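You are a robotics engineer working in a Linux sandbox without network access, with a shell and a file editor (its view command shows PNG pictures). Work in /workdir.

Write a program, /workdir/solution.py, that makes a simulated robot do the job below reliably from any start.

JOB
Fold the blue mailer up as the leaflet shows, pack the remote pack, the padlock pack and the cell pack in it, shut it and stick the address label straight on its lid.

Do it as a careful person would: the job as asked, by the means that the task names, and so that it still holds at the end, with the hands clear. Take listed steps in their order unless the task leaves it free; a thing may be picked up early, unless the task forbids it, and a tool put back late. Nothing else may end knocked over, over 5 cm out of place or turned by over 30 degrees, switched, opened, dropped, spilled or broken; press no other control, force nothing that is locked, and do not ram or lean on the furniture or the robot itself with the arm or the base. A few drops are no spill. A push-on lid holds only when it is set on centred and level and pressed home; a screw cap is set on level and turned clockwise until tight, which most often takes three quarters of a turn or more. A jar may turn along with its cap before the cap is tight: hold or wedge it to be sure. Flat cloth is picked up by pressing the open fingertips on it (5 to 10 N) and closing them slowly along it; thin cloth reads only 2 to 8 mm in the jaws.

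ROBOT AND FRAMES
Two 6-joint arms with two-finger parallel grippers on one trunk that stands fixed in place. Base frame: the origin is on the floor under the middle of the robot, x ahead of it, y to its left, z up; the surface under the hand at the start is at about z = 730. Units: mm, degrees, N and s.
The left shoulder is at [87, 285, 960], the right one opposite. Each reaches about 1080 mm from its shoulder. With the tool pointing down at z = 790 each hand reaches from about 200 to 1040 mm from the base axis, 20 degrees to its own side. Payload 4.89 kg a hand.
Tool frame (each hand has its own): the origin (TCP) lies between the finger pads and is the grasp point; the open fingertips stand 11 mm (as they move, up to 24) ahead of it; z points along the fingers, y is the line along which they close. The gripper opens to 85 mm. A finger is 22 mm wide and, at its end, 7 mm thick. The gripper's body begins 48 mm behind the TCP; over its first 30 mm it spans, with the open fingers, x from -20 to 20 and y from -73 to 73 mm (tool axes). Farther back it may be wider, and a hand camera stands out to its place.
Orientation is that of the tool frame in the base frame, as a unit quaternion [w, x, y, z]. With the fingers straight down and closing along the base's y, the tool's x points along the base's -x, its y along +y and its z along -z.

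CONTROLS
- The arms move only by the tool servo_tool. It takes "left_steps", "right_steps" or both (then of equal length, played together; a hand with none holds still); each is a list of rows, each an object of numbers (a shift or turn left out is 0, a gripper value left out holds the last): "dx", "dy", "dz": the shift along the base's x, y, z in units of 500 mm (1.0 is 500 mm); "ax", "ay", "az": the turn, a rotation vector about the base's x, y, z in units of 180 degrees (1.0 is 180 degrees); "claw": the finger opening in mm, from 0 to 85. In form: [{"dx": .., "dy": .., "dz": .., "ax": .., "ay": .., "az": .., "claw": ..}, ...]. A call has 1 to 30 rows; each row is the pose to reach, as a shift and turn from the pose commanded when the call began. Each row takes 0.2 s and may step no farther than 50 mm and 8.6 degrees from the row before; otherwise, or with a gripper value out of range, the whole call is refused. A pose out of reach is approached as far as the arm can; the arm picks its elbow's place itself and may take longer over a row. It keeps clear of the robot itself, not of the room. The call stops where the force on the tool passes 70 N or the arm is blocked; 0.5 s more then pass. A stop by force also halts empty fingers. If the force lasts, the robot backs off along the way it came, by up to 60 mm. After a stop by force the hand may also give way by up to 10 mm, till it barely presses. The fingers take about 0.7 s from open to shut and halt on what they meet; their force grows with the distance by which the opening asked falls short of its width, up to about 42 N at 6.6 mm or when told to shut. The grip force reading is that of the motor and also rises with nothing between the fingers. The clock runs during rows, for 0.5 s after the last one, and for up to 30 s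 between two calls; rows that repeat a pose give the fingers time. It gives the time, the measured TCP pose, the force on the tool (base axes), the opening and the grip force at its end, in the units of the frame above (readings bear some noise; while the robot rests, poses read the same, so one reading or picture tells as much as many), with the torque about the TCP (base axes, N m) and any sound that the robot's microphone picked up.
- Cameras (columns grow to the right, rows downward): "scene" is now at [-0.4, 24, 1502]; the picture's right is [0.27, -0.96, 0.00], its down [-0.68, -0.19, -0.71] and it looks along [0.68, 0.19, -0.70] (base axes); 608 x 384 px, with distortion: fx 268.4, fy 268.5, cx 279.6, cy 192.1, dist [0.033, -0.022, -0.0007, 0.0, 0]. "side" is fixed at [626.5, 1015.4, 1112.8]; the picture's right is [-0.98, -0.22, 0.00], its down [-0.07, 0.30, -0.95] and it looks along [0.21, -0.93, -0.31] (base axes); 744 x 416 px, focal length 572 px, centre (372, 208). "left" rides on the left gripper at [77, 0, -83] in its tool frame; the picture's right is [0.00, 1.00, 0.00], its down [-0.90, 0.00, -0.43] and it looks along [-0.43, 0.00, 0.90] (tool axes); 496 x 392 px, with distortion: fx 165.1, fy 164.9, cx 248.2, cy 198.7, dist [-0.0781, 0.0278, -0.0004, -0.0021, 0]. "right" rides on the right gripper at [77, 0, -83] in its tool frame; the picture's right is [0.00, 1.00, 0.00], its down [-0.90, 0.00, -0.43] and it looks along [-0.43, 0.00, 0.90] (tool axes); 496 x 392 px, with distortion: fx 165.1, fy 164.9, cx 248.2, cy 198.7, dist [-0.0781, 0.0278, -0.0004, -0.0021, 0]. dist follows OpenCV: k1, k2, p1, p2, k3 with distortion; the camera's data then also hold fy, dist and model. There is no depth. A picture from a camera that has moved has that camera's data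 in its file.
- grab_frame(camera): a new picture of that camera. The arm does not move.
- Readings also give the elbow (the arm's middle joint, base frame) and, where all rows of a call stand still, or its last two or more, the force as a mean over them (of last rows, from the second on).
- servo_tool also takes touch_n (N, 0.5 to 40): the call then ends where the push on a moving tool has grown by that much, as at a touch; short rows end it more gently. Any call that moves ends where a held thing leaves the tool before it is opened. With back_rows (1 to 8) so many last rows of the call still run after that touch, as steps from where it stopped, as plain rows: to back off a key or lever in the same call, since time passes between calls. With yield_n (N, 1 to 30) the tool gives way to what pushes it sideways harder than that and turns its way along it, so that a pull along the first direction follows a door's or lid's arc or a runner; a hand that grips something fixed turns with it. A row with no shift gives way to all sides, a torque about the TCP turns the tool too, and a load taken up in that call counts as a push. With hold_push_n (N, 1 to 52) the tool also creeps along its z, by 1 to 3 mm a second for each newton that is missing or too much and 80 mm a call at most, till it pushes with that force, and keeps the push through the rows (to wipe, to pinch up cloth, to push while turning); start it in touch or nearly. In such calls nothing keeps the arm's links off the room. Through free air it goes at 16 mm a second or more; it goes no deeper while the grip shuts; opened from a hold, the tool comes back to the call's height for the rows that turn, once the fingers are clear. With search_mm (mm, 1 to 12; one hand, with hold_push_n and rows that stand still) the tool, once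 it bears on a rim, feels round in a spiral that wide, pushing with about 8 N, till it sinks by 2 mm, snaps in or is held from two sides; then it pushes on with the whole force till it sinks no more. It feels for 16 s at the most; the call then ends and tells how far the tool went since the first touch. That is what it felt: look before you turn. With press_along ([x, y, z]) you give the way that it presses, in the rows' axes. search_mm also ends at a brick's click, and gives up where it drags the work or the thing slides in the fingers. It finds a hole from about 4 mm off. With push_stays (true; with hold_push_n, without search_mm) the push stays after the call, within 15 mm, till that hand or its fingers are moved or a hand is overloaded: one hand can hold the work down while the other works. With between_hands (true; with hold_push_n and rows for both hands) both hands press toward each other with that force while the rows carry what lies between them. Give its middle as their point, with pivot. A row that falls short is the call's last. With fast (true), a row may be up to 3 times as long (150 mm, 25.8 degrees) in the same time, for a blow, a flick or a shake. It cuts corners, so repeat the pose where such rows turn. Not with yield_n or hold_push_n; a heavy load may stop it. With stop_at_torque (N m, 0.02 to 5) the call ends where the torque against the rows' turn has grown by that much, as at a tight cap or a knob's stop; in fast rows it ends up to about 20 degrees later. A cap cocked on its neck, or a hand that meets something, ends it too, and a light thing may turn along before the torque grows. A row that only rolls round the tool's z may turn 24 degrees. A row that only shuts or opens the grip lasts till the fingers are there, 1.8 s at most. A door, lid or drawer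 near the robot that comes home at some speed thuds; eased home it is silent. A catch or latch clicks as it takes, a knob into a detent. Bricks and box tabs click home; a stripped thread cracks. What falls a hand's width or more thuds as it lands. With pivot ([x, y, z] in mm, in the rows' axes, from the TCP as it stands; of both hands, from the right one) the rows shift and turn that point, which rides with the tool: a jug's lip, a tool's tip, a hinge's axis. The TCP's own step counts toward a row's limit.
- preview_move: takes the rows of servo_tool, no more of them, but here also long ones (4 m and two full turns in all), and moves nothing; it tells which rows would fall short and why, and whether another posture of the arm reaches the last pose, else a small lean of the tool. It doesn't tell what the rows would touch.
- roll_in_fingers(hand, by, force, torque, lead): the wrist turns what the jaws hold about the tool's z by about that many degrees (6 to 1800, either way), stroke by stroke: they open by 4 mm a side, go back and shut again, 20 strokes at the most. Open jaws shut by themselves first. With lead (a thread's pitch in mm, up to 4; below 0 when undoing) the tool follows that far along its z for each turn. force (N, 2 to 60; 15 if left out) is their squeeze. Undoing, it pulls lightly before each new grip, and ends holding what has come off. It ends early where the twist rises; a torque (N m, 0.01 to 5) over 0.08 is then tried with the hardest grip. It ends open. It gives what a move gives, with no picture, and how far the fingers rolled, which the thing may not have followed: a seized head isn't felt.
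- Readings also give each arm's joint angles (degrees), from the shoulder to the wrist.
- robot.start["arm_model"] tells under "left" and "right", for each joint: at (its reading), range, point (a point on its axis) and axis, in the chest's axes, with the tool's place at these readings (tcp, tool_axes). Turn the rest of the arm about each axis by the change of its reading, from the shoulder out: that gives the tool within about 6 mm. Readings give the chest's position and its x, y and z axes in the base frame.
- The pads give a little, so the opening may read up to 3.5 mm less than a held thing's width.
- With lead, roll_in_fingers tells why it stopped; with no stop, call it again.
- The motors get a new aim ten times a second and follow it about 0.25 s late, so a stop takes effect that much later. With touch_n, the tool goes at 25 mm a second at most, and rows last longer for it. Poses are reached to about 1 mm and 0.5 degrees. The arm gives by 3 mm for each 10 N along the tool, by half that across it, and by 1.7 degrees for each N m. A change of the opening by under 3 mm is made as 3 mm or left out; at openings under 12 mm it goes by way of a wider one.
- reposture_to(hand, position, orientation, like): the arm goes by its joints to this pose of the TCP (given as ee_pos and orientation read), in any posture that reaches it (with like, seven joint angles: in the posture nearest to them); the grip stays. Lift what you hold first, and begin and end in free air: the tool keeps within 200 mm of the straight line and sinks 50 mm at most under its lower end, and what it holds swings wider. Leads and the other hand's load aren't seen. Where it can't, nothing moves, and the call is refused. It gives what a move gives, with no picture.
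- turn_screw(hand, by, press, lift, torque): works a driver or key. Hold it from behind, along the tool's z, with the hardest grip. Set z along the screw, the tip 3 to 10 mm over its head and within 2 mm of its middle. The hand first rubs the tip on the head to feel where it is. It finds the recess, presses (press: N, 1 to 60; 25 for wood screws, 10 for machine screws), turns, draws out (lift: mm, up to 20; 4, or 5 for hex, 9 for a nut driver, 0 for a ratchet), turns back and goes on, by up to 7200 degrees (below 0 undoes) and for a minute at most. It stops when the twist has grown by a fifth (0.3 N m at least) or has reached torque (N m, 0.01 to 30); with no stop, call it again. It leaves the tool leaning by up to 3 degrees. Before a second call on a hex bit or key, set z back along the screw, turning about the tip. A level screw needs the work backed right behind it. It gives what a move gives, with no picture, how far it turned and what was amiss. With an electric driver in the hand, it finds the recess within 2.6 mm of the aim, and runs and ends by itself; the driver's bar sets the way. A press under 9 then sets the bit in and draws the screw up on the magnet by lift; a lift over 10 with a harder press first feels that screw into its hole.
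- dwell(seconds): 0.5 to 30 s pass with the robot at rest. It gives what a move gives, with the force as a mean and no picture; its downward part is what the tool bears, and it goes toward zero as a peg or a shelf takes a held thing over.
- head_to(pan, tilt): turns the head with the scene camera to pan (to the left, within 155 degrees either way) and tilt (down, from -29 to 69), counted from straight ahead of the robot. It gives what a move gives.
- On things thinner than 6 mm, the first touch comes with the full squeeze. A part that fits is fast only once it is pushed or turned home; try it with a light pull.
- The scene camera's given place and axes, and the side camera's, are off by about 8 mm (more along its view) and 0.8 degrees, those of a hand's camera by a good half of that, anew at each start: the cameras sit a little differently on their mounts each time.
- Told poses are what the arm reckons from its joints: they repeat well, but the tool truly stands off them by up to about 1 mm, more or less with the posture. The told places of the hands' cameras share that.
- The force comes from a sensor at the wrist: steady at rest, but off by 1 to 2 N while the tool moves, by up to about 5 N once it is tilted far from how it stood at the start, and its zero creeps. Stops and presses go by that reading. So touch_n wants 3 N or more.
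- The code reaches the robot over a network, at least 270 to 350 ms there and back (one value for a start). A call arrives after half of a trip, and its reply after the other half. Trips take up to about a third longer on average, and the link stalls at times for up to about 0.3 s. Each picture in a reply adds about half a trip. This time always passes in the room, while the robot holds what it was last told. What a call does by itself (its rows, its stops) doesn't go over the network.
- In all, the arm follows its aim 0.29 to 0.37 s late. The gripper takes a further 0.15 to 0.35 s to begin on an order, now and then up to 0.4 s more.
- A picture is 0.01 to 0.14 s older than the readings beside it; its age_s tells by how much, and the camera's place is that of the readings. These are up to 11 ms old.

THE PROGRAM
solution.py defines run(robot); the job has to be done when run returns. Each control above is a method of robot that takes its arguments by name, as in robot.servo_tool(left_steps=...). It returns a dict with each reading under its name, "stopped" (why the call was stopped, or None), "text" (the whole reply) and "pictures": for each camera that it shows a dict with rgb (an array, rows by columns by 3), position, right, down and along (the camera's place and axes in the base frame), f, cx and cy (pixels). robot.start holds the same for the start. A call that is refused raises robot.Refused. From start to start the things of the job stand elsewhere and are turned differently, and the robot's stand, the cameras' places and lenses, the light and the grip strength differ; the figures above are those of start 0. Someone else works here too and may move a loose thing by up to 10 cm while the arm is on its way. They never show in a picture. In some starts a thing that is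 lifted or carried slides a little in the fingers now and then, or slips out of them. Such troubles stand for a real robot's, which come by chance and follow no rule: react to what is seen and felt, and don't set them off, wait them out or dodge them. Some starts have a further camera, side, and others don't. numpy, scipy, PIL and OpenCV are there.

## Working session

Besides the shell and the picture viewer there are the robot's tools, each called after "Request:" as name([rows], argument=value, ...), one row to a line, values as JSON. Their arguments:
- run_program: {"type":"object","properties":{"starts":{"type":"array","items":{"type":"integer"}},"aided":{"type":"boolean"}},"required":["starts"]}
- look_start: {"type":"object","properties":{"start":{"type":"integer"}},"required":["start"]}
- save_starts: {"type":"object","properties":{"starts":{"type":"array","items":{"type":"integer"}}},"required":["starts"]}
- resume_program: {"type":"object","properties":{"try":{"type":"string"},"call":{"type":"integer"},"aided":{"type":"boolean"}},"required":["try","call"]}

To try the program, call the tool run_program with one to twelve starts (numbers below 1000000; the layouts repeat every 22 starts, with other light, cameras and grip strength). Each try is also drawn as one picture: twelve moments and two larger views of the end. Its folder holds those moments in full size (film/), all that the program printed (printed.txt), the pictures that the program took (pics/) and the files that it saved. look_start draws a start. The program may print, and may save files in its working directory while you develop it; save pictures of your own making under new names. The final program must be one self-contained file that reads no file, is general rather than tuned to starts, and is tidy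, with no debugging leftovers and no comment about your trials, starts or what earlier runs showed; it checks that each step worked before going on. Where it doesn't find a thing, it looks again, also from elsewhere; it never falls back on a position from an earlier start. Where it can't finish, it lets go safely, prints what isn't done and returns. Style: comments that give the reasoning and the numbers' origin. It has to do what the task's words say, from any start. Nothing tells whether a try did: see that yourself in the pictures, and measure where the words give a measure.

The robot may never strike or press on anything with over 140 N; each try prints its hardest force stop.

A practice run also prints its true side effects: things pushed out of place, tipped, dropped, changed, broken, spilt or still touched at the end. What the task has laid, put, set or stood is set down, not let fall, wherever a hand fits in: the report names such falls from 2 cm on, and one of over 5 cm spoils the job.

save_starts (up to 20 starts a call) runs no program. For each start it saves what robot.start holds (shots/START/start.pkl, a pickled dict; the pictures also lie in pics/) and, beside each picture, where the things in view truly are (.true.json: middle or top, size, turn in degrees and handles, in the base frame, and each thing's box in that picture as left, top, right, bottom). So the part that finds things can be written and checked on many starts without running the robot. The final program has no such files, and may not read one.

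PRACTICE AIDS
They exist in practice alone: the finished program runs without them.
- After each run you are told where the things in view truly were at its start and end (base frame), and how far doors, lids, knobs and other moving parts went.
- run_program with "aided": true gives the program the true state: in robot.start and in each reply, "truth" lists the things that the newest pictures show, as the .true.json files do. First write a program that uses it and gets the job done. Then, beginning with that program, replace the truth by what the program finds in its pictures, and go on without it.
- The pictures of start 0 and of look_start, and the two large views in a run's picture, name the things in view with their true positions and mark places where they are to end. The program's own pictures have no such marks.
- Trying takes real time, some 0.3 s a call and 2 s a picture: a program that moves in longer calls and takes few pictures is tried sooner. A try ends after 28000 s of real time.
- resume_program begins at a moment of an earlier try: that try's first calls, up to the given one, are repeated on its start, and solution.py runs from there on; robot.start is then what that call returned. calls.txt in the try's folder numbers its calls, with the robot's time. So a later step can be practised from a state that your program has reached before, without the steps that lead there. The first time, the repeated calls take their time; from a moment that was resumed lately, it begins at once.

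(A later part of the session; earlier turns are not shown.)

```bash
cd /workdir && cat p/1_geo.py p/2_vision.py
```

```text
"""Fold the blue mailer, put the three packs in it, shut it and stick the address label on its lid.

Seeing: the outlines of the mailer (a tree of hinged panels), the packs and the label are fitted to the colour edges
in the hand cameras' pictures. Moving: every pose is written in the frame of the thing that it works on. Each step
begins with a look and ends with a check by eye, ear or the jaws' opening; a step that fails is begun again.

Units are mm, degrees, N and s. Sizes were measured on the things, and the angles to which the creases are bent come
from how this board springs back.
"""
import re
from contextlib import contextmanager, suppress
from itertools import product

import cv2
import numpy as np
from scipy.spatial.transform import Rotation

# ---------------------------------------------------------------- geometry

TABLE = 730.0                       # height of the table top, from the task
DOWN = np.diag([-1.0, 1.0, -1.0])   # fingers down, closing along y, camera on the robot's side
MIRROR = np.diag([1.0, -1.0, 1.0])
LEFT, RIGHT = 1, -1                 # a hand, or a side of the mailer, by the sign of its y
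FRONT, BACK = -1, 1
NAME = {LEFT: 'left', RIGHT: 'right'}


class Trouble(Exception):
    """A step that did not work."""


def vec(*x):
    return np.array(x, float)


def sind(a):
    return np.sin(np.radians(a))


def cosd(a):
    return np.cos(np.radians(a))


def heading(a):
    return vec(cosd(a), sind(a))


def bearing(d):
    return np.degrees(np.arctan2(d[1], d[0]))


def wrap(a, period=360):
    return (a + period / 2) % period - period / 2


def rx(a):
    return np.array([[1, 0, 0], [0, cosd(a), -sind(a)], [0, sind(a), cosd(a)]])


def ry(a):
    return np.array([[cosd(a), 0, sind(a)], [0, 1, 0], [-sind(a), 0, cosd(a)]])


def rz(a):
    return np.array([[cosd(a), -sind(a), 0], [sind(a), cosd(a), 0], [0, 0, 1]])


def pointing(z, x):
    """The tool orientation with the fingers along z and the camera's side toward x."""
    z = vec(*z) / np.linalg.norm(z)
    x = vec(*x) - z * (z @ vec(*x))
    x /= np.linalg.norm(x)
    return np.c_[x, np.cross(z, x), z]


def rectangle(u0, u1, v0, v1):
    return [(u0, v0), (u1, v0), (u1, v1), (u0, v1)]


def rim(corners, pitch=6):
    """Points along a polygon's edges (clear of its corners) and the edges' directions."""
    corners = np.array(corners, float)
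    points, along = [], []
    for a, b in zip(corners, np.roll(corners, -1, axis=0)):
        length = np.linalg.norm(b - a)
        n = max(1, int(round(length / pitch)))
        points += [a + (b - a) * (k + .5) / n for k in range(n)]
        along += [(b - a) / length] * n
    return np.array(points), np.array(along)


class Face:
    """A flat piece of a thing, in its own plane z = 0; it is `thick` thick."""

    def __init__(self, corners, thick=0.0, pitch=6):
        corners = np.c_[np.array(corners, float), np.zeros(len(corners))]
        self.thick = thick
        self.points, self.along = rim(corners, pitch)
        # Edges are drawn in short pieces because the lens bends them.
        self.outline = np.vstack([np.linspace(a, b, int(np.linalg.norm(b - a) / 20) + 1, endpoint=False)
                                  for a, b in zip(corners, np.roll(corners, -1, axis=0))])


def placed(state):
    """Rotation and origin of a thing from its state (a dict with x, y, yaw and perhaps z, roll, pitch)."""
    return (rz(state['yaw']) @ ry(state.get('pitch', 0)) @ rx(state.get('roll', 0)),
            vec(state['x'], state['y'], TABLE + state.get('z', 0)))


class Block:
    """A cuboid that stands on its state's place, its length along its own x."""

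    def __init__(self, length, width, height):
        self.size = length, width, height
        a, b = length / 2, width / 2
        self.parts = [(Face(rectangle(-a, a, -b, b), pitch=3), np.eye(3), vec(0, 0, height))]
        if height > 1:
            for k in (1, -1):
                self.parts += [(Face(rectangle(-a, a, 0, height), pitch=3), rx(90), vec(0, k * b, 0)),
                               (Face(rectangle(-b, b, 0, height), pitch=3), rz(90) @ rx(90), vec(k * a, 0, 0))]

    def faces(self, state):
        R, p = placed(state)
        return [(face, R @ Q, p + R @ q) for face, Q, q in self.parts]


# The mailer's own frame: u from the front wall toward the lid, v to the left, w up from the table,
# the origin under the middle of the bottom. All sizes were measured on the flat blank.
BOARD = 3.0          # thickness; creases lie in the middle of it
HALF_U = 51.4        # front and back creases
HALF_V = 93.4        # side creases
EAR_V = 89.8         # ear creases
WING_V = 81.8        # wing creases
WALL = 62.4          # height of the walls above their creases
STRIP = 6.6          # width of the strip between outer and inner side wall
LID = 99.0           # from the lid's crease to the tuck's


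class Mailer:
    """The blank as a tree of panels. A state holds each crease's angle under the panel's name."""

    def __init__(self):
        self.panels = []
        self.add('bottom', None, (0, 0), None, rectangle(-HALF_U, HALF_U, -HALF_V, HALF_V))
        self.add('front', 'bottom', (-HALF_U, 0), ry,
                 [(0, -EAR_V), (0, EAR_V), (-62, EAR_V), (-62, 9), (-52, 6), (-52, -6), (-62, -9), (-62, -EAR_V)])
        self.add('back', 'bottom', (HALF_U, 0), lambda a: ry(-a), rectangle(0, WALL, -EAR_V, EAR_V))
        self.add('lid', 'back', (WALL, 0), lambda a: ry(-a), rectangle(0, LID, -WING_V, WING_V))
        self.add('tuck', 'lid', (LID, 0), lambda a: ry(-a),
                 [(0, -77), (40, -77), (53, -71), (59, -57), (59, 57), (53, 71), (40, 77), (0, 77)])
        for s in (LEFT, RIGHT):
            def side(name, parent, at, corners, s=s):
                self.add((name, s), parent, (0, s * at), lambda a: rx(s * a), [(u, s * v) for u, v in corners])
            ear = [(3.6, 0), (3.2, 42), (5, 46), (43, 46), (58.2, 22), (58.5, 0)]
            side('front ear', 'front', EAR_V, [(-u, v) for u, v in ear])
            side('back ear', 'back', EAR_V, ear)
            side('wing', 'lid', WING_V, [(2, 0), (5, 14), (14, 29), (28, 43), (46.5, 53.5), (76, 53.5), (95, 0)])
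            side('outer', 'bottom', HALF_V, rectangle(-52.5, 52.5, 0, 63))
            side('strip', ('outer', s), 63, rectangle(-48.7, 48.7, 0, STRIP))
            side('inner', ('strip', s), STRIP, [(-48.7, 0), (48.7, 0), (45, 61.2), (-45, 61.2)])

    def add(self, name, parent, at, hinge, corners):
        self.panels.append((name, parent, vec(*at, 0), hinge, Face(corners, BOARD)))

    def faces(self, state):
        R, p = placed(state)
        frames = {'bottom': (R, p + R[:, 2] * BOARD / 2)}
        for name, parent, at, hinge, _ in self.panels[1:]:
            R, p = frames[parent]
            frames[name] = R @ hinge(state.get(name, 0)), p + R @ at
        return [(face, *frames[name]) for name, _, _, _, face in self.panels]


MAILER = Mailer()


# ---------------------------------------------------------------- seeing

MOUNT_SPREAD = [4, 4, 8, .5, .5, .5]    # the task's figures for a hand camera's error (mm, degrees)


def sample(image, xy):
    """Bilinear look-up at an array of (column, row) places; places off the picture give NaN."""
    flat = np.float32(xy).reshape(-1, 2)
    n = len(flat)
    flat = np.resize(flat, (n // 1024 + 1, 1024, 2))       # remap takes no very long rows
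    out = cv2.remap(image, flat, None, cv2.INTER_LINEAR, borderMode=cv2.BORDER_CONSTANT, borderValue=(np.nan,) * 4)
    return out.reshape(-1, *image.shape[2:])[:n].reshape(xy.shape[:-1] + image.shape[2:])


class View:
    """One picture. `mount` is the error of the camera's told place (mm, degrees; camera axes)."""

    def __init__(self, camera, picture, mount):
        self.camera, self.mount = camera, mount
        self.rgb = np.float32(picture['rgb'])
        self.told = vec(*picture['position']), np.array([picture[k] for k in ('right', 'down', 'along')], float).T
        self.focal = vec(picture['f'], picture.get('fy', picture['f']))
        self.centre = vec(picture['cx'], picture['cy'])
        self.dist = picture.get('dist', [0] * 5)
        self.bright = self.rgb.max(axis=2)
        # A hand's own fingers fill its picture from 11 degrees under the middle on.
        self.fingers_row = self.centre[1] + .2 * self.focal[1] if camera in NAME.values() else np.inf

    def pose(self):
        p, R = self.told
        return p + R @ self.mount[:3], R @ Rotation.from_rotvec(np.radians(self.mount[3:])).as_matrix()

    def project(self, points):
        p, R = self.pose()
        q = (points - p) @ R
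        x, y = (q[..., k] / np.maximum(q[..., 2], 1) for k in (0, 1))
        k1, k2, p1, p2, k3 = self.dist
        r2 = np.minimum(x * x + y * y, 6)                   # the lens model only holds within the picture
        g = 1 + r2 * (k1 + r2 * (k2 + r2 * k3))
        return np.stack([x * g + 2 * p1 * x * y + p2 * (r2 + 2 * x * x),
                         y * g + p1 * (r2 + 2 * y * y) + 2 * p2 * x * y], -1) * self.focal + self.centre

    def at(self, image, points):
        """The image's values where these points show, NaN where they don't."""
        xy = self.project(points)
        xy[xy[..., 1] > self.fingers_row] = -9
        return sample(image, xy)

    def mask(self, faces):
        """Where these faces would show."""
        mask = np.zeros(self.bright.shape, np.uint8)
        for face, R, p in faces:
            xy = self.project(face.outline @ R.T + p + self.skin(face, R, p))
            cv2.fillPoly(mask, [np.int32(np.clip(xy, -4000, 4000) * 16)], 1, shift=4)
        return np.float32(mask)

    def skin(self, face, R, p):
        """From a board's middle to the side of it that the camera sees (its cut edges aren't blue)."""
        return R[:, 2] * np.sign(R[:, 2] @ (self.told[0] - p)) * face.thick / 2

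    def rim_points(self, faces):
        return np.vstack([face.points @ R.T + p + self.skin(face, R, p) for face, R, p in faces])

    def silhouette(self, faces):
        """Which rim points lie on the outline in this picture, their pixels and the outward normals there."""
        points = self.rim_points(faces)
        xy = self.project(points)
        tangent = self.project(points + np.vstack([face.along @ R.T for face, R, _ in faces])) - xy
        normal = tangent[:, ::-1] * (1, -1) / np.maximum(np.linalg.norm(tangent, axis=1), 1e-6)[:, None]
        mask = self.mask(faces)
        ahead, behind = (sum(sample(mask, xy + k * d * normal) for d in (1.7, 3, 4.5)) / 3 for k in (1, -1))
        index = np.flatnonzero((np.minimum(ahead, behind) < .1) & (np.maximum(ahead, behind) > .7))
        # Rims that show one behind the other are one edge: keep the outermost point in each 3 px square.
        index = index[np.argsort(-np.abs(ahead - behind)[index] + sample(mask, xy[index]), kind='stable')]
        index = np.sort(index[np.unique(xy[index] // 3, axis=0, return_index=True)[1]])
        return index, xy[index], (normal * np.sign(behind - ahead)[:, None])[index]


def steps_near(view, shade, xy, normal, reach, dim):
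    """For each outline point, the nearest strong drop of `shade` along its normal: offsets (px) and
    whether one was found. A drop to less than `dim` of the brightness is a black gripper in front
    of the thing, not its edge."""
    t = np.arange(-reach - 3, reach + 3.1, .5)
    line = xy[:, None] + t[:, None] * normal[:, None]
    level, bright = np.nan_to_num(sample(shade, line), nan=.5), np.nan_to_num(sample(view.bright, line))
    drop = level[:, 3:-9] - level[:, 9:-3]
    best = np.argmax(drop * (1 - .4 * np.abs(t[6:-6]) / reach), axis=1)
    rows = np.arange(len(xy))[:, None]
    window = level[rows, best[:, None] + np.arange(13)]
    inner, outer = window[:, :2].mean(axis=1), window[:, -2:].mean(axis=1)
    # The area under the normalised profile places the edge to a fraction of a pixel.
    filled = np.clip((window[:, 2:-2] - outer[:, None]) / np.maximum(inner - outer, 1e-3)[:, None], 0, 1)
    offset = t[best + 6] + (filled.sum(axis=1) - 4.5) * .5
    light = bright[rows, best[:, None] + vec(0, 12).astype(int)]
    return offset, (inner - outer > .35) & (inner > .6) & (light[:, 1] > dim * light[:, 0])


def fit(shape, state, views, shades, spread, mounts=(), reaches=(8, 5, 3, 2, 2), dim=.62):
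    """Refine a state till the shape's outline lies on the edges in the views.

    shades: one picture per view that is about 1 on the thing and 0 off it. spread: the keys of the state
    that are free, with how far each may be off. mounts: camera mount errors to refine along with it.
    Returns the state and the share of the outline that met an edge within a pixel."""
    keys, start = list(spread), dict(state)
    # The last unknown is how much blur and glare swell the thing on all sides (px).
    sigma = np.r_[[spread[k] for k in keys], MOUNT_SPREAD * len(mounts), .5]
    prior = np.r_[[start.get(k, 0) for k in keys], np.zeros(6 * len(mounts) + 1)]
    x = np.r_[prior[:len(keys)], np.ravel(mounts), 0]

    def apply(x):
        for i, mount in enumerate(mounts):
            mount[:] = x[len(keys) + 6 * i:][:6]
        return {**start, **dict(zip(keys, x))}

    share = 0.0
    for reach in reaches:
        faces, marks, total = shape.faces(apply(x)), [], 0
        for view, shade in zip(views, shades):
            index, xy, normal = view.silhouette(faces)
            offset, found = steps_near(view, shade, xy, normal, reach, dim)
            marks.append((view, index[found], (xy + offset[:, None] * normal)[found], normal[found]))
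            total += len(index)

        def misses(x):
            faces = shape.faces(apply(x))
            return np.concatenate([((view.project(view.rim_points(faces)[index]) - edge) * normal).sum(axis=1)
                                   for view, index, edge, normal in marks]) + x[-1]

        miss = misses(x)
        if len(miss) < 12:
            return apply(x), 0.0
        slope = np.stack([(misses(x + .05 * e) - miss) / .05 for e in np.eye(len(x))], axis=1)
        step = np.zeros(len(x))
        for _ in range(6):
            # Cauchy weights drop false edges; neighbouring points err together, hence only a quarter each.
            weight = .25 / (1 + ((miss + slope @ step) / (.3 * reach)) ** 2) ** 2
            step = -np.linalg.solve(slope.T @ (slope * weight[:, None]) + np.diag(sigma ** -2.),
                                    slope.T @ (weight * miss) + (x - prior) / sigma ** 2)
        x = x + step
        share = np.sum(np.abs(miss + slope @ step) < 1) / total
    return apply(x), share


def search(shape, state, views, shades, radius, turns):
    """The best place within `radius` mm of the state and at one of these turns from it: where the shade is
    high just inside the outline and low just outside it. Returns the state and that contrast (0 to 1)."""
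    pitch = max(3, radius / 20)
    grid = np.arange(-radius, radius + 1, pitch)
    shifts = np.stack([*np.meshgrid(grid, grid), np.zeros((len(grid),) * 2)], -1).reshape(-1, 1, 3)
    shades = [cv2.GaussianBlur(np.clip(shade, 0, 1), (0, 0), 1) for shade in shades]
    best = -1, state
    for turn in turns:
        turned = {**state, 'yaw': state['yaw'] + turn}
        faces, score, count = shape.faces(turned), np.zeros(len(shifts)), 1
        for view, shade in zip(views, shades):
            index, _, normal = view.silhouette(faces)
            every = len(index) // 70 + 1
            if len(index):
                xy = view.project(view.rim_points(faces)[index[::every]] + shifts)
                gap = normal[::every] * (2 + pitch / 3)
                score += np.nansum(sample(shade, xy - gap) - sample(shade, xy + gap), axis=1)
                count += len(gap)
        k = np.argmax(score)
        if score[k] / count > best[0]:
            best = score[k] / count, {**turned, 'x': state['x'] + shifts[k, 0, 0], 'y': state['y'] + shifts[k, 0, 1]}
    return best[1], best[0]


def gauge(state, view, shade, crease, angles):
    """The state with that one of the crease's angles at which the mailer covers the most blue and the least
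    else. The black grippers count for neither."""
    evidence = np.where(view.bright > 45, np.clip(shade, 0, 1) - .5, 0)
    tries = [{**state, crease: angle} for angle in angles]
    # Where blue shows against blue the picture tells nothing, and a pixel's worth per degree keeps the old angle.
    return max(tries, key=lambda t: (view.mask(MAILER.faces(t)) * evidence).sum() - .5 * abs(t[crease] - state[crease]))


def blueness(view):
    """About 1 on the mailer, whether lit or shaded, and 0 on the table; the table is warm and the board is
    the only large cold thing."""
    tint = (view.rgb[..., 2] - view.rgb[..., 0]) / (cv2.GaussianBlur(view.bright, (0, 0), 2) + 15)
    return np.float32((tint + .2) / .62)


def relative_colours(view, table):
    """The picture divided by the table's colour in it, which takes out the light's cast and strength."""
    seen = view.at(view.rgb, table.cells[::6, ::6]).reshape(-1, 3)
    seen = seen[np.isfinite(seen[:, 0])]
    wood = seen[(seen[:, 0] > 60) & (seen[:, 2] < .85 * seen[:, 0])]
    if len(wood) < 20:
        raise Trouble('no table in the picture')
    return cv2.split(view.rgb / np.median(wood, axis=0))


def shade_of(colour, view, table):
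    """About 1 on a thing of this colour and 0 elsewhere. Against the table's (1, 1, 1), white paper reads
    about (1.1, 1.3, 1.8), the yellow pack (1.1, 1.1, 0.5) and the green one (0.4, 1.0, 0.7)."""
    r, g, b = relative_colours(view, table)
    level = cv2.GaussianBlur(g, (0, 0), 1.5) + .1
    green = (g - r - 2 * np.maximum(b - g, 0)) / level / .45
    # In glare the yellow pack burns out in red and green alike, which the redder table does not.
    red8, green8, blue8 = cv2.split(view.rgb)
    burnt = np.clip(np.minimum.reduce([(red8 - 230) / 10, (green8 - red8 + 17) / 14, (green8 - blue8 - 15) / 20]), 0, 1)
    shade = {'white': np.minimum((b - r) / level / .35, (r - .4) / .6), 'green': green,
             'yellow': np.maximum((g - b) / level / .3 - 2 * np.maximum(green - .35, 0), burnt)}[colour]
    return np.float32(np.clip(shade, 0, 1.5))


def disc(radius):
    return cv2.getStructuringElement(cv2.MORPH_ELLIPSE, (2 * int(radius) + 1,) * 2)


class Table:
    """The table seen from above, in cells of 2 mm: its front edge and what lies on it."""

    CELL = 2.0

    def __init__(self, views, blank):
        self.edge, self.yaw = self.front_edge(views, blank)
        self.frame = Frame(dict(x=self.edge, y=blank['y'], yaw=self.yaw))
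        # As deep as the arms reach, and wide enough for everything that lies round the blank.
        self.u, self.v = np.arange(0, 470, self.CELL), np.arange(-720, 420, self.CELL)
        u, v = np.meshgrid(self.u, self.v, indexing='ij')
        self.cells = np.stack([u, v, 0 * u], -1) @ self.frame.R.T + self.frame.p

    @staticmethod
    def front_edge(views, blank):
        """The line in front of the blank's middle at which the yellow of the top ends: its x and its turn."""
        x, y = np.meshgrid(np.arange(blank['x'] - 260, blank['x'] - 30), np.arange(-330, 300, 6.), indexing='ij')
        best = -np.inf, None
        for yaw in np.arange(-8, 8.1, .5):
            points = np.stack([x - y * sind(yaw), y + blank['y'], 0 * x + TABLE], -1)
            yellow = np.array([view.at(view.rgb[..., 1] - view.rgb[..., 2], points) for view in views])
            rise = np.nan_to_num(np.clip(yellow[:, 6:] - yellow[:, :-6], -25, 25))
            # The mailer's own rim is such a rise too; leave out whatever is blue.
            rise[np.nan_to_num(np.minimum(yellow[:, 6:], yellow[:, :-6])) < -3] = 0
            score = cv2.GaussianBlur(rise.sum(axis=(0, 2))[:, None], (0, 0), 2).ravel()
            if score.max() > best[0]:
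                best = score.max(), (x[np.argmax(score) + 3, 0], yaw)
        return best[1]

    def from_above(self, images, views, height=0):
        """Each image's values over the cells, raised to this height."""
        return np.array([view.at(image, self.cells + (0, 0, height)) for image, view in zip(images, views)])

    def map(self, views, known):
        """Mark what is on the table besides the known (shape, state) things: `low` wherever the steepest view
        shows no bare wood, `tall` where that patch is wider than a lead's plug. A grey case lit by the table
        has the wood's hue at a third of its brightness, so deep shadow has to count as a thing too."""
        images = []
        for view in views:
            r, g, b = (cv2.GaussianBlur(c, (0, 0), .7) for c in relative_colours(view, self))
            other = np.float32((np.abs(b - r) > .22 * g) | (np.abs(g - r) > .17 * g) | (g < .45))
            other[cv2.dilate(view.mask([f for shape, state in known for f in shape.faces(state)]), disc(3)) > 0] = -9
            images.append(other)
        values = self.from_above(images, views)
        slant = np.array([np.linalg.norm(self.cells - view.told[0], axis=2) / (view.told[0][2] - TABLE)
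                          for view in views])
        steepest = np.take_along_axis(values, np.argmin(np.where(values >= 0, slant, 99), axis=0)[None], axis=0)[0]
        unseen = np.isnan(values).all(axis=0)
        self.low = (steepest > .45) | unseen
        solid = cv2.morphologyEx(np.uint8(self.low), cv2.MORPH_CLOSE, disc(4 / self.CELL))
        self.tall = cv2.morphologyEx(solid, cv2.MORPH_OPEN, disc(16 / self.CELL)) > 0

    def under(self, shape, state, margin=0):
        """The cells that a thing covers, and so many mm round it."""
        mask = np.zeros(self.cells.shape[:2], np.uint8)
        for face, R, p in shape.faces(state):
            cv2.fillPoly(mask, [np.int32(np.round(self.index(face.outline @ R.T + p)[:, ::-1]))], 1)
        return cv2.dilate(mask, disc(margin / self.CELL)) > 0

    def index(self, points):
        return (((points - self.frame.p) @ self.frame.R)[..., :2] - (self.u[0], self.v[0])) / self.CELL

    def distance(self, mask, points):
        """How far each point is, seen from above, from the nearest marked cell."""
        field = np.minimum(cv2.distanceTransform(np.uint8(~mask), cv2.DIST_L2, 3), 1000) * self.CELL
        i, j = np.moveaxis(np.int32(np.clip(np.round(self.index(points)), 0, vec(*mask.shape) - 1)), -1, 0)
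        return field[i, j]

    def find(self, block, colour, views, lifted=0):
        """Where on the whole table a block of this colour lies: its state and how sure that is (0 to 1)."""
        values = self.from_above([np.minimum(shade_of(colour, view, self), 1) for view in views], views,
                                 lifted + block.size[2])
        top = np.nansum(values, axis=0) / np.maximum(np.isfinite(values).sum(axis=0), 1.5)
        # Blobs of about a pack's size; cables and plugs are too thin and the leaflet is too wide.
        blobs = cv2.GaussianBlur(top, (0, 0), 13 / self.CELL) - cv2.GaussianBlur(top, (0, 0), 45 / self.CELL)
        tries = []
        while len(tries) < 8 and not any(sure > .75 for _, sure in tries):
            spot = self.cells[np.unravel_index(np.argmax(blobs), blobs.shape)]
            blobs[np.linalg.norm(self.cells - spot, axis=2) < 45] = -1
            tries.append(self.locate(block, colour, views, dict(x=spot[0], y=spot[1], z=lifted, yaw=0), 21))
        return max(tries, key=lambda t: t[1])

    def locate(self, block, colour, views, state, radius):
        """The block's state within `radius` mm of this one, at any turn, and how sure that is (0 to 1)."""
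        middle = placed(state)[1]
        views = [view for view in views if np.isfinite(view.at(view.bright, middle))]
        views = sorted(views, key=lambda view: np.linalg.norm(view.told[0] - middle))[:3]
        if not views:
            return state, 0.0
        # Closing by 10 mm fills in the print and the barcode sticker and leaves the outline as it is.
        shades = [cv2.morphologyEx(shade_of(colour, view, self), cv2.MORPH_CLOSE,
                                   disc(1 + 10 * view.focal[0] / ((middle - view.told[0]) @ view.told[1][:, 2])))
                  for view in views]
        state, _ = search(block, state, views, shades, radius, range(-90, 90, 10))
        # Glare pales a colour, so take the thing's own level as 1.
        shades = [shade / np.float32(np.clip(np.percentile(np.r_[shade[view.mask(block.faces(state)) > 0], 0], 60),
                                             .5, 1.5)) for view, shade in zip(views, shades)]
        # The sides may be too dark to show their colour, so the top alone is tried as well.
        length, width, height = block.size
        lifted = state.get('z', 0)
        tries = [fit(shape, {**state, 'z': z}, views, shades, dict(x=15, y=15, yaw=15), reaches=(5, 3, 2, 2), dim=0)
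                 for shape, z in ((block, lifted), (Block(length, width, 0), lifted + height))]
        state, share = max(tries, key=lambda t: t[1])
        return {**state, 'z': lifted, 'yaw': wrap(state['yaw'], 180)}, share


PACKS = {'remote pack': (Block(76, 46, 18), 'white'),       # sizes measured on the things
         'padlock pack': (Block(58, 40, 17), 'yellow'),
         'cell pack': (Block(54, 36, 16), 'green')}
LABEL = Block(44, 89, 0)
FEEDER = 76.0       # height at which the feeder offers the label
```

```bash
cd /workdir && cat p/3_motion.py p/4_scene.py p/7_label.py p/8_run.py
```

```text
# ---------------------------------------------------------------- moving

def tip_ahead(opening):
    """How far the fingertips' ends stand ahead of the TCP: they swing on a 57.5 mm link, from 11 mm when
    open to 24 mm when shut."""
    return np.sqrt(57.5 ** 2 - (opening / 2 - 5.5) ** 2) - 33


class Frame:
    """A thing's frame. Moves are written for a left side; with side=RIGHT they come out mirrored."""

    def __init__(self, state, side=LEFT):
        self.R, self.p = placed(state)
        self.flip = np.eye(3) if side == LEFT else MIRROR

    def tip(self, place, R, opening, at=(0, 0, 0)):
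        """The pose (TCP, orientation, opening) that puts the point `at` at this place; `at` counts in
        tool axes from the middle between the fingertips' ends."""
        R = self.R @ self.flip @ R @ self.flip
        at = self.flip @ vec(*at) + vec(0, 0, tip_ahead(opening))
        return self.p + self.R @ self.flip @ vec(*place) - R @ at, R, opening

    def local(self, points):
        return (points - self.p) @ self.R @ self.flip

    def state(self, u, v, yaw=0):
        """The state of a thing that lies at this place in the frame."""
        x, y, _ = self.p + self.R @ self.flip @ vec(u, v, 0)
        return dict(x=x, y=y, yaw=bearing(self.R[:, 0]) + yaw)


ROOM = Frame(dict(x=0, y=0, yaw=0))     # base axes, with heights counted from the table


def apart(a, b):
    """How far two states differ, in mm at 100 mm from their middle."""
    return np.hypot(a['x'] - b['x'], a['y'] - b['y']) + 100 * abs(np.radians(wrap(a['yaw'] - b['yaw'])))


def sliding(a, b, n=6, share=1.0):
    """n states along a straight slide from a on, for this share of the way to b."""
    return [{**a, **{k: a[k] + (b[k] - a[k]) * f for k in ('x', 'y', 'yaw')}} for f in np.linspace(0, share, n)]


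def span(first, last, pitch):
    """Even steps from first to last, both included, at most `pitch` apart."""
    return np.linspace(first, last, int(np.ceil(abs(last - first) / pitch)) + 1)


def hand_points(pose):
    """Points on the outside of a hand: fingers, their links, the body and the camera."""
    p, R, opening = pose
    half, ends = opening / 2, tip_ahead(opening)
    edge = ((11, half + 7, ends), (11, half + 7, ends - 18), (14, half + 31, ends - 37), (14, 63 + half / 4, -65),
            (30, 30, -80), (35, 35, -180))
    edge = np.vstack([np.linspace(a, b, 4) for a, b in zip(edge, edge[1:])])
    camera = list(product((55, 80, 103), (-21, 0, 21), (-75, -100)))
    return np.vstack([edge * (k, j, 1) for k, j in product((1, -1), (1, 0, -1))] + [camera]) @ R.T + p


def lean_and_turn(R):
    """An orientation as a lean from straight down and a turn about the fingers. Going evenly in these
    keeps the hand from sagging between two poses and its last joint from winding up."""
    axis = np.cross((0, 0, -1), R[:, 2])
    lean = axis / max(np.linalg.norm(axis), 1e-9) * np.arctan2(np.linalg.norm(axis), -R[2, 2])
    rest = Rotation.from_rotvec(-lean).as_matrix() @ R @ DOWN
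    return np.r_[lean[:2], np.arctan2(rest[1, 0], rest[0, 0])]


def orientation(e):
    return Rotation.from_rotvec((e[0], e[1], 0)).as_matrix() @ rz(np.degrees(e[2])) @ DOWN


def angle_between(Ra, Rb):
    return np.degrees(np.arccos(np.clip((np.trace(Ra @ Rb.T) - 1) / 2, -1, 1)))


def between(a, b, n):
    """n poses that lead from pose a to pose b."""
    ea, eb = lean_and_turn(a[1]), lean_and_turn(b[1])
    return [(a[0] + (b[0] - a[0]) * f, orientation(ea + (eb - ea) * f), b[2]) for f in np.arange(1, n + 1) / n]


def rows_needed(a, b, step, turn):
    way = [a] + between(a, b, 8)
    angle = 8 * max(angle_between(p[1], q[1]) for p, q in zip(way, way[1:]))
    return int(max(1, np.ceil(np.linalg.norm(b[0] - a[0]) / step), np.ceil(angle / turn)))


def as_row(pose, origin):
    shift = (pose[0] - origin[0]) / 500
    turn = Rotation.from_matrix(pose[1] @ origin[1].T).as_rotvec() / np.pi
    return dict(zip(('dx', 'dy', 'dz', 'ax', 'ay', 'az', 'claw'), map(float, (*shift, *turn, pose[2]))))


class Arms:
    """The two hands, moved through absolute poses."""

    def __init__(self, robot):
        self.robot, self.reply, self.clicks = robot, robot.start, 0
        self.aim = {hand: (*self.measured(hand), float(np.clip(self.width(hand), 0, 85))) for hand in NAME}
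        self.mounts = {'left': np.zeros(6), 'right': np.zeros(6), 'scene': np.zeros(6)}

    def measured(self, hand):
        w, x, y, z = self.reply[NAME[hand] + '_orientation']
        return vec(*self.reply[NAME[hand] + '_ee_pos']), Rotation.from_quat([x, y, z, w]).as_matrix()

    def width(self, hand):
        return self.reply[NAME[hand] + '_grip_width']

    def force(self, hand):
        return vec(*self.reply[NAME[hand] + '_contact_force'])

    def tip(self, hand):
        p, R = self.measured(hand)
        return p + R[:, 2] * tip_ahead(np.clip(self.width(hand), 0, 85))

    def note(self, reply):
        self.reply = reply
        self.clicks += 'click' in reply['text']

    def resync(self, hands):
        for hand in hands:
            self.aim[hand] = (*self.measured(hand), self.aim[hand][2])

    def move(self, hand, way, other=None, step=45, turn=8, wait=0, loaded=False, **options):
        """Lead a hand through a pose or a list of poses, and the other hand with it if given. A row lasts
        0.2 s and goes at most `step` mm and `turn` degrees; the last pose is held for `wait` more rows.
        Returns whether an asked-for touch ended the move."""
        ways = {h: [w] if isinstance(w, tuple) else list(w) for h, w in ((hand, way), (-hand, other)) if w}
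        rows = {h: [self.aim[h]] for h in ways}
        for k in range(max(map(len, ways.values()))):
            goal = {h: w[min(k, len(w) - 1)] for h, w in ways.items()}
            n = max(rows_needed(rows[h][-1], goal[h], step, turn) for h in ways)
            for h in ways:
                rows[h] += between(rows[h][-1], goal[h], n)
        rows = {h: r[1:] + r[-1:] * wait for h, r in rows.items()}
        while rows[hand]:
            steps = {NAME[h] + '_steps': [as_row(pose, self.aim[h]) for pose in r[:30]] for h, r in rows.items()}
            self.note(self.robot.servo_tool(**steps, **options))
            done, stopped = len(rows[hand][:30]), self.reply['stopped']
            if stopped:
                done = min(done, int((re.findall(r'row (\d+)', stopped) or [done])[0]))
            for h in rows:
                self.aim[h] = rows[h][done - 1]
            if 'out of reach' in self.reply['text']:
                self.resync(NAME if stopped else rows)
                raise Trouble('a pose was out of reach')
            if 'hold_push_n' in options:
                self.resync(rows)
            if not stopped:
                rows = {h: r[done:] for h, r in rows.items()}
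                continue
            self.resync(NAME)       # a stop puts both hands' aims where they stand
            if 'left the tool' not in stopped:
                if 'touch_n' in options:
                    return True
                raise Trouble(stopped)
            if loaded:
                raise Trouble(f'something slipped out of the {NAME[hand]} hand')
            # Board that bends away between the jaws also counts as having left them; the steps judge that
            # by the opening and by eye. So go on, from where the hands are.
            rows = {h: between(self.aim[h], r[done - 1], 2) + r[done:] for h, r in rows.items()}
        return False

    def reaches(self, hand, poses):
        """Whether the hand could go through these poses, turning to the first the way that `move` would."""
        rows = [as_row(pose, self.aim[hand]) for pose in between(self.aim[hand], poses[0], 3) + poses[1:]]
        return 'fall short' not in self.robot.preview_move(**{NAME[hand] + '_steps': rows})['text']

    def lift_off(self, hand, pose):
        """End a press. The arm gave under it, so only in free air does it show where the robot aims the hand."""
        self.move(hand, pose, wait=2)
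        self.resync([hand])

    def grip(self, hand, opening, wait=2):
        """Change only the opening."""
        self.move(hand, (*self.aim[hand][:2], opening), wait=wait)

    def dwell(self, seconds):
        self.note(self.robot.dwell(seconds=seconds))

    def view(self, hand):
        camera = NAME.get(hand, 'scene')
        return View(camera, self.robot.grab_frame(camera=camera)['pictures'][camera], self.mounts[camera])


# ---------------------------------------------------------------- the scene

REST = {LEFT: ROOM.tip((620, 480, 260), DOWN, 85), RIGHT: ROOM.tip((580, -450, 260), DOWN, 85)}


def standby(frame, rise=0):
    """A hand's place beside and above the mailer, with all of it in view. It is well in front of the front wall:
    seen edge-on, that wall's brown cut edge would pass for the outline."""
    return frame.tip((-55 - rise / 3, 185 + rise / 2, 205 + rise), rx(-35) @ ry(-20) @ DOWN, 85)


def in_front(frame, rise=0):
    """A closer view of the shut mailer, square to its front and its lid."""
    return frame.tip((-10, 10, 145 + rise), ry(-12) @ DOWN, 85)


class Scene:
    """What is known of the table and the things on it, and the looks that keep it up to date."""

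    def __init__(self, arms):
        self.arms = arms
        self.table = self.box = self.home = None    # home: where the mailer is worked on
        self.packs = {}                             # the states of those that lie on the table

    def frame(self, side=LEFT):
        return Frame(self.box, side)

    def view_from(self, hand, pose):
        self.arms.move(hand, pose)
        return self.arms.view(hand)

    def survey(self):
        """Find the blank, the table's edge, the packs and all else that lies about."""
        arms = self.arms
        arms.move(RIGHT, REST[RIGHT])
        self.find_blank()
        # Seen with the hand turned three ways, the blank tells how each camera sits on its mount.
        blank = Frame({**self.box, 'yaw': 0})
        left = [self.view_from(LEFT, blank.tip((*(45 * heading(turn) + (30, 0)), height), rz(turn) @ DOWN, 85))
                for turn, height in ((-70, 230), (0, 160), (70, 230))]
        far_left = self.view_from(LEFT, ROOM.tip((780, 450, 260), ry(-15) @ DOWN, 85))
        arms.move(LEFT, REST[LEFT])
        right = [self.view_from(RIGHT, ROOM.tip(place, rx(12) @ rz(turn) @ DOWN, 85))
                 for place, turn in (((760, 40, 220), 70), ((780, 20, 200), 0), ((760, 40, 220), -70))]
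        views, free = left + right, dict(x=20, y=20, yaw=10)
        shades = [blueness(view) for view in views]
        self.box, _ = fit(MAILER, self.box, views, shades, free, reaches=(12, 8))
        self.box, share = fit(MAILER, self.box, views, shades, free, [arms.mounts['left'], arms.mounts['right']],
                              reaches=(8, 5, 4, 3, 2, 2))
        if share < .7:
            raise Trouble('the pictures of the blank disagree')
        views += [far_left] + self.views_of_packs()
        self.table = Table(views, self.box)
        for name in PACKS:
            self.find_pack(name, views)
        self.table.map(views, [(MAILER, self.box)] + [(PACKS[name][0], state) for name, state in self.packs.items()])

    def find_blank(self):
        arms = self.arms
        pictures = arms.robot.start['pictures']
        views = [View(camera, pictures[camera], arms.mounts[camera]) for camera in ('scene', 'left')]
        for x, y in ((760, 230), (760, 230), (760, 0), (760, 430)):      # what both hands reach, then beside it
            views = views or [self.view_from(LEFT, ROOM.tip((x - 60, y, 300), DOWN, 85))]
            state, contrast = search(MAILER, dict(x=x, y=y, yaw=0), views, [blueness(view) for view in views], 200,
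                                     range(-48, 49, 6))
            if contrast > .45 and (self.box is None or len(views) == 1):
                self.box = state
                return
            views = None
        raise Trouble('the blue mailer was not found')

    def views_of_packs(self, shift=0):
        """The right hand's views of the far and the near part of the table beside the mailer."""
        return [self.view_from(RIGHT, ROOM.tip((x, y + shift, 230), lean @ DOWN, 85))
                for x, y, lean in ((890, -40, ry(-15) @ rx(10)), (720, -220, np.eye(3)))]

    def find_pack(self, name, views=None):
        """Search the whole table for a pack, in these views or new ones, then from elsewhere."""
        for shift in (0, -80, 40):
            state, sure = self.table.find(*PACKS[name], views or self.views_of_packs(shift))
            if sure > .5:
                self.packs[name] = state
                return
            views = None
        raise Trouble(f'the {name} was not found')

    def let_go(self):
        """Open each hand a little, draw it back along its fingers and lead it out sideways to its rest."""
        arms = self.arms
        for hand in NAME:
            p, R = arms.measured(hand)
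            opening = max(arms.aim[hand][2], min(arms.width(hand) + 20, 85))
            way = [(p - 70 * R[:, 2], R, opening)] if p[2] < TABLE + 200 else []
            if self.box and way:
                frame = self.frame(hand)
                _, v, w = frame.local(way[0][0])
                way.append((way[0][0] + frame.R @ (0, hand * max(200 - v, 0), max(170 - w, 0)), R, opening))
            arms.resync([hand])
            for pose in [(p, R, opening)] + way + [REST[hand]]:
                with suppress(Trouble, arms.robot.Refused):     # each later leg is still worth trying
                    arms.move(hand, pose, step=25, wait=2)

    def look(self, hand, *loose, station=standby):
        """Measure the mailer's place and the angles of the creases named. Returns the view."""
        rise = 0
        for _ in range(5):
            view = self.view_from(hand, station(self.frame(hand), rise))
            shade = blueness(view)
            # Someone may have moved it, and a wrong place still fits in part: so always search as well.
            found, _ = search(MAILER, self.box, [view], [shade], 130 + rise, range(-36, 37, 6))
            guesses = [self.box] + ([found] if apart(found, self.box) > 6 else [])
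            state, share = max((self.measure(guess, view, shade, loose) for guess in guesses), key=lambda t: t[1])
            if share < .4:
                rise = min(rise + 40, 120)
                continue
            moved, self.box = apart(state, self.box), state
            if moved < 40:      # else the hand goes to its new station and looks again
                return view
        raise Trouble('the mailer does not look as it should')

    @staticmethod
    def measure(known, view, shade, loose):
        """The known state with the place and the loose creases as this view shows them, and how well that fits."""
        # The raised lid is a long lever: held rigid, two degrees in its creases would pull the place 5 mm off.
        spread = {**dict(x=10, y=10, yaw=5), **{k: 2 for k in ('back', 'lid') if k in known}, **dict.fromkeys(loose, 6)}
        state = known
        for reaches in ((8, 5, 3), (4, 3, 2, 2)):
            for crease in loose:
                angles = state[crease] + np.arange(-136, 137, 4)
                angles = angles[(angles > (-40 if crease == 'lid' else -5)) & (angles < 96)]
                state = gauge(state, view, shade, crease, angles)
            state, share = fit(MAILER, state, [view], [shade], spread, reaches=reaches)
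        return {**known, **{k: state[k] for k in ('x', 'y', 'yaw', *loose)}}, share


# ---------------------------------------------------------------- labelling

DEPTH = 10      # how far the label's near edge goes in between the fingers
CORNER = 36     # how far left of its middle they hold it: it peels only from an end, and a finger is 22 mm wide
PITCH = 35      # their slope while they hold it; any flatter and their links would meet the lid
TOP = WALL + BOARD      # the shut lid's upper face


class Sloping:
    """The label in the hand, in a sloping plane through this point; its state counts within that plane."""

    def __init__(self, R, p):
        self.R, self.p = R, p

    def faces(self, state):
        return [(face, self.R @ R, self.p + self.R @ (p - (0, 0, TABLE))) for face, R, p in LABEL.faces(state)]


class Labelling:
    """The leaflet's step 8: the label goes in the middle of the lid, its long side across."""

    def __init__(self, scene):
        self.scene, self.arms = scene, scene.arms
        self.begun = False

    @staticmethod
    def grip(frame, u, z, opening=0):
        return frame.tip((u, CORNER, z), ry(PITCH - 90) @ ACROSS, opening)

    def find(self):
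        """The label's state on its feeder, from a search of the table and a close look."""
        scene = self.scene
        for place in ((780, 450, 260), (720, 540, 280), (800, 330, 300)):
            view = scene.view_from(LEFT, ROOM.tip(place, ry(-15) @ DOWN, 85))
            state, sure = scene.table.find(LABEL, 'white', [view], FEEDER)
            for _ in range(3 * (sure > .4)):
                view = scene.view_from(LEFT, Frame(state).tip((-30, 0, 64), ry(-20) @ DOWN, 85))
                before, (state, sure) = state, scene.table.locate(LABEL, 'white', [view], state, 100)
                if sure < .5:
                    break
                if apart(state, before) < 20:
                    return state
        raise Trouble('the address label was not found')

    def take(self):
        """Pinch a corner of the edge that overhangs the feeder, and peel the label off upward."""
        arms, frame, u = self.arms, Frame(self.find()), DEPTH - LABEL.size[0] / 2
        arms.move(LEFT, [self.grip(frame, *p, 30) for p in ((-70, 54), (-55, 16), (-40, 4))])
        arms.move(LEFT, self.grip(frame, u, .5, 30), step=10, wait=3)
        unloaded = arms.force(LEFT)[2]
        arms.move(LEFT, self.grip(frame, u, .5), wait=5)
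        arms.move(LEFT, self.grip(frame, u, 9), step=4, wait=3, loaded=True)
        if arms.force(LEFT)[2] < unloaded - 5:      # half of the feeder's weight is about 11 N
            arms.move(LEFT, self.grip(frame, u, .5), step=3, wait=1)
            raise Trouble('the label clings to its feeder')
        arms.move(LEFT, self.grip(frame, u, 54), step=6, loaded=True)

    def hold_over(self, frame, u, z):
        """Hold the label over the lid and measure with the right camera how it sits in the fingers. Returns the
        function that gives the hand's poses, corrected for that."""
        scene, slope = self.scene, frame.R @ ry(PITCH)

        def middle(u, z):
            return frame.p + frame.R @ (u, 0, z) + slope[:, 0] * (LABEL.size[0] / 2 - DEPTH)
        self.arms.move(LEFT, [self.grip(frame, u, z + 30), self.grip(frame, u, z)], step=20, wait=1, loaded=True)
        shape = Sloping(slope, middle(u, z))
        for back in (0, 25):
            view = scene.view_from(RIGHT, scene.frame(RIGHT).tip((55 + back, -10, TOP + 90), rx(-20) @ ACROSS, 85))
            shade = shade_of('white', view, scene.table)
            shade = cv2.morphologyEx(shade, cv2.MORPH_CLOSE, disc(7))       # fills in the print
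            seat, share = max((fit(shape, dict(x=0, y=y, yaw=yaw), [view], [shade], dict(x=10, y=15, yaw=15),
                                   reaches=(12, 8, 5, 3, 2, 2), dim=0) for y in (0, -12, 12) for yaw in (0, -15, 15)),
                              key=lambda t: t[1])
            if share > .45:
                break
        else:
            raise Trouble('the label does not show in the left hand')
        undo = slope @ rz(-seat['yaw']) @ slope.T

        def corrected(u, z, opening=0):
            p, R, _ = self.grip(frame, u, z, opening)
            return middle(u, z) + undo @ (p - middle(u, z) - slope @ (seat['x'], seat['y'], 0)), undo @ R, opening
        return corrected

    def on_lid(self):
        """How the label lies on the lid (u, v, turn), or None if it isn't there."""
        scene = self.scene
        view = scene.look(RIGHT, station=in_front)
        frame = scene.frame()
        state, sure = scene.table.locate(LABEL, 'white', [view], {**frame.state(0, 0), 'z': TOP}, 40)
        return (*frame.local(placed(state)[1])[:2], wrap(state['yaw'] - scene.box['yaw'], 180)) if sure > .5 else None

    def lay(self):
        """Set the label's far edge on the lid, pin it there with the right hand, and draw the left hand's lower
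        finger out from under it; the glue clings to that finger."""
        arms, scene = self.arms, self.scene
        arms.move(LEFT, REST[LEFT])
        if self.begun and self.on_lid():
            return
        self.take()
        self.begun = True
        scene.look(RIGHT, station=in_front)
        arms.move(RIGHT, standby(scene.frame(RIGHT)))
        frame, free = scene.frame(), LABEL.size[0] - DEPTH
        # The fingers' ends when the far edge touches; the lid's middle is 2 mm behind the bottom's.
        u, z = 2 + LABEL.size[0] / 2 - free * cosd(PITCH), TOP + free * sind(PITCH)
        grip = self.hold_over(frame, u, z + 15)

        def pin(v, z):      # nearly in line with the left fingers, so that their pull doesn't turn the label
            return frame.tip((18, CORNER + v, TOP + z), rx(25) @ ry(10) @ rz(90) @ DOWN, 0, (-11, 0, 0))
        arms.move(RIGHT, pin(-90, 70))
        arms.move(LEFT, grip(u, z + 15), wait=1, loaded=True)
        arms.move(LEFT, grip(u, z), step=5, wait=1, loaded=True)
        # Going lower swings the label down about its far edge, and leaves room for the lower finger to open.
        u, z = u - 3, TOP + 12
        arms.move(LEFT, grip(u, z), step=3, wait=1)
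        arms.move(RIGHT, [pin(-10, 25), pin(-10, 6)], wait=2)
        arms.move(RIGHT, pin(-10, 6), wait=5, hold_push_n=4, push_stays=True)
        arms.move(LEFT, grip(u, z, 13), wait=4)
        arms.move(LEFT, [grip(u - back, z, 13) for back in (8, 16, 40)], step=4)
        arms.move(LEFT, [grip(u - 46, z + 50, 13), standby(frame)])
        arms.lift_off(RIGHT, pin(-10, 40))
        if not self.on_lid():
            raise Trouble('the label does not lie on the lid')

    def press(self):
        """Dab the label down in its middle and toward its corners, with a press that the lid bears."""
        arms, lying = self.arms, self.on_lid()
        if not lying:
            raise Trouble('the label does not lie on the lid')
        frame = Frame(self.scene.frame().state(*lying))
        for u, v in ((0, 0), (10, -32), (-10, -32), (-10, 32), (10, 32)):
            def dab(z):
                return frame.tip((u, v, TOP + z), ry(-5) @ rx(10) @ DOWN, 0)
            arms.move(RIGHT, dab(20), wait=3)
            arms.move(RIGHT, dab(5), step=8)
            arms.move(RIGHT, dab(5), wait=6, hold_push_n=7)
            arms.lift_off(RIGHT, dab(20))
        u, v, turn = self.on_lid() or lying
        print(f'The label lies {np.hypot(u - 2, v):.0f} mm from the middle of the lid, turned by {turn:.0f} degrees.')


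# ---------------------------------------------------------------- the job

def plan(scene, folding, packing, labelling):
    return [('find the things', scene.survey),
            ('clear the work place', packing.make_room),
            ('raise the back and front walls', folding.raise_ends),
            ('fold the right side', folding.fold_right),
            ('fold the left side', folding.fold_left),
            *[(f'pack the {name}', lambda name=name: packing.stow(name)) for name in PACKS],
            ('fold the tuck and the wings', folding.fold_flaps),
            ('shut the lid', folding.shut_lid),
            ('lay the label on the lid', labelling.lay),
            ('press the label down', labelling.press)]


def run(robot):
    scene = Scene(Arms(robot))
    folding = Folding(scene)
    steps = plan(scene, folding, Packing(scene, folding), Labelling(scene))
    for k, (what, step) in enumerate(steps):
        # Each step begins by looking at how things stand, so after a mishap it can simply be begun again.
        for _ in range(5):
            try:
                step()
                break
            except (Trouble, robot.Refused) as trouble:
                print(f'Could not {what}: {trouble}.')
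                scene.let_go()
        else:
            print('Not done:', '; '.join(what for what, _ in steps[k:]))
            return
    scene.let_go()
    print('The mailer is folded, packed, shut and labelled.')
```

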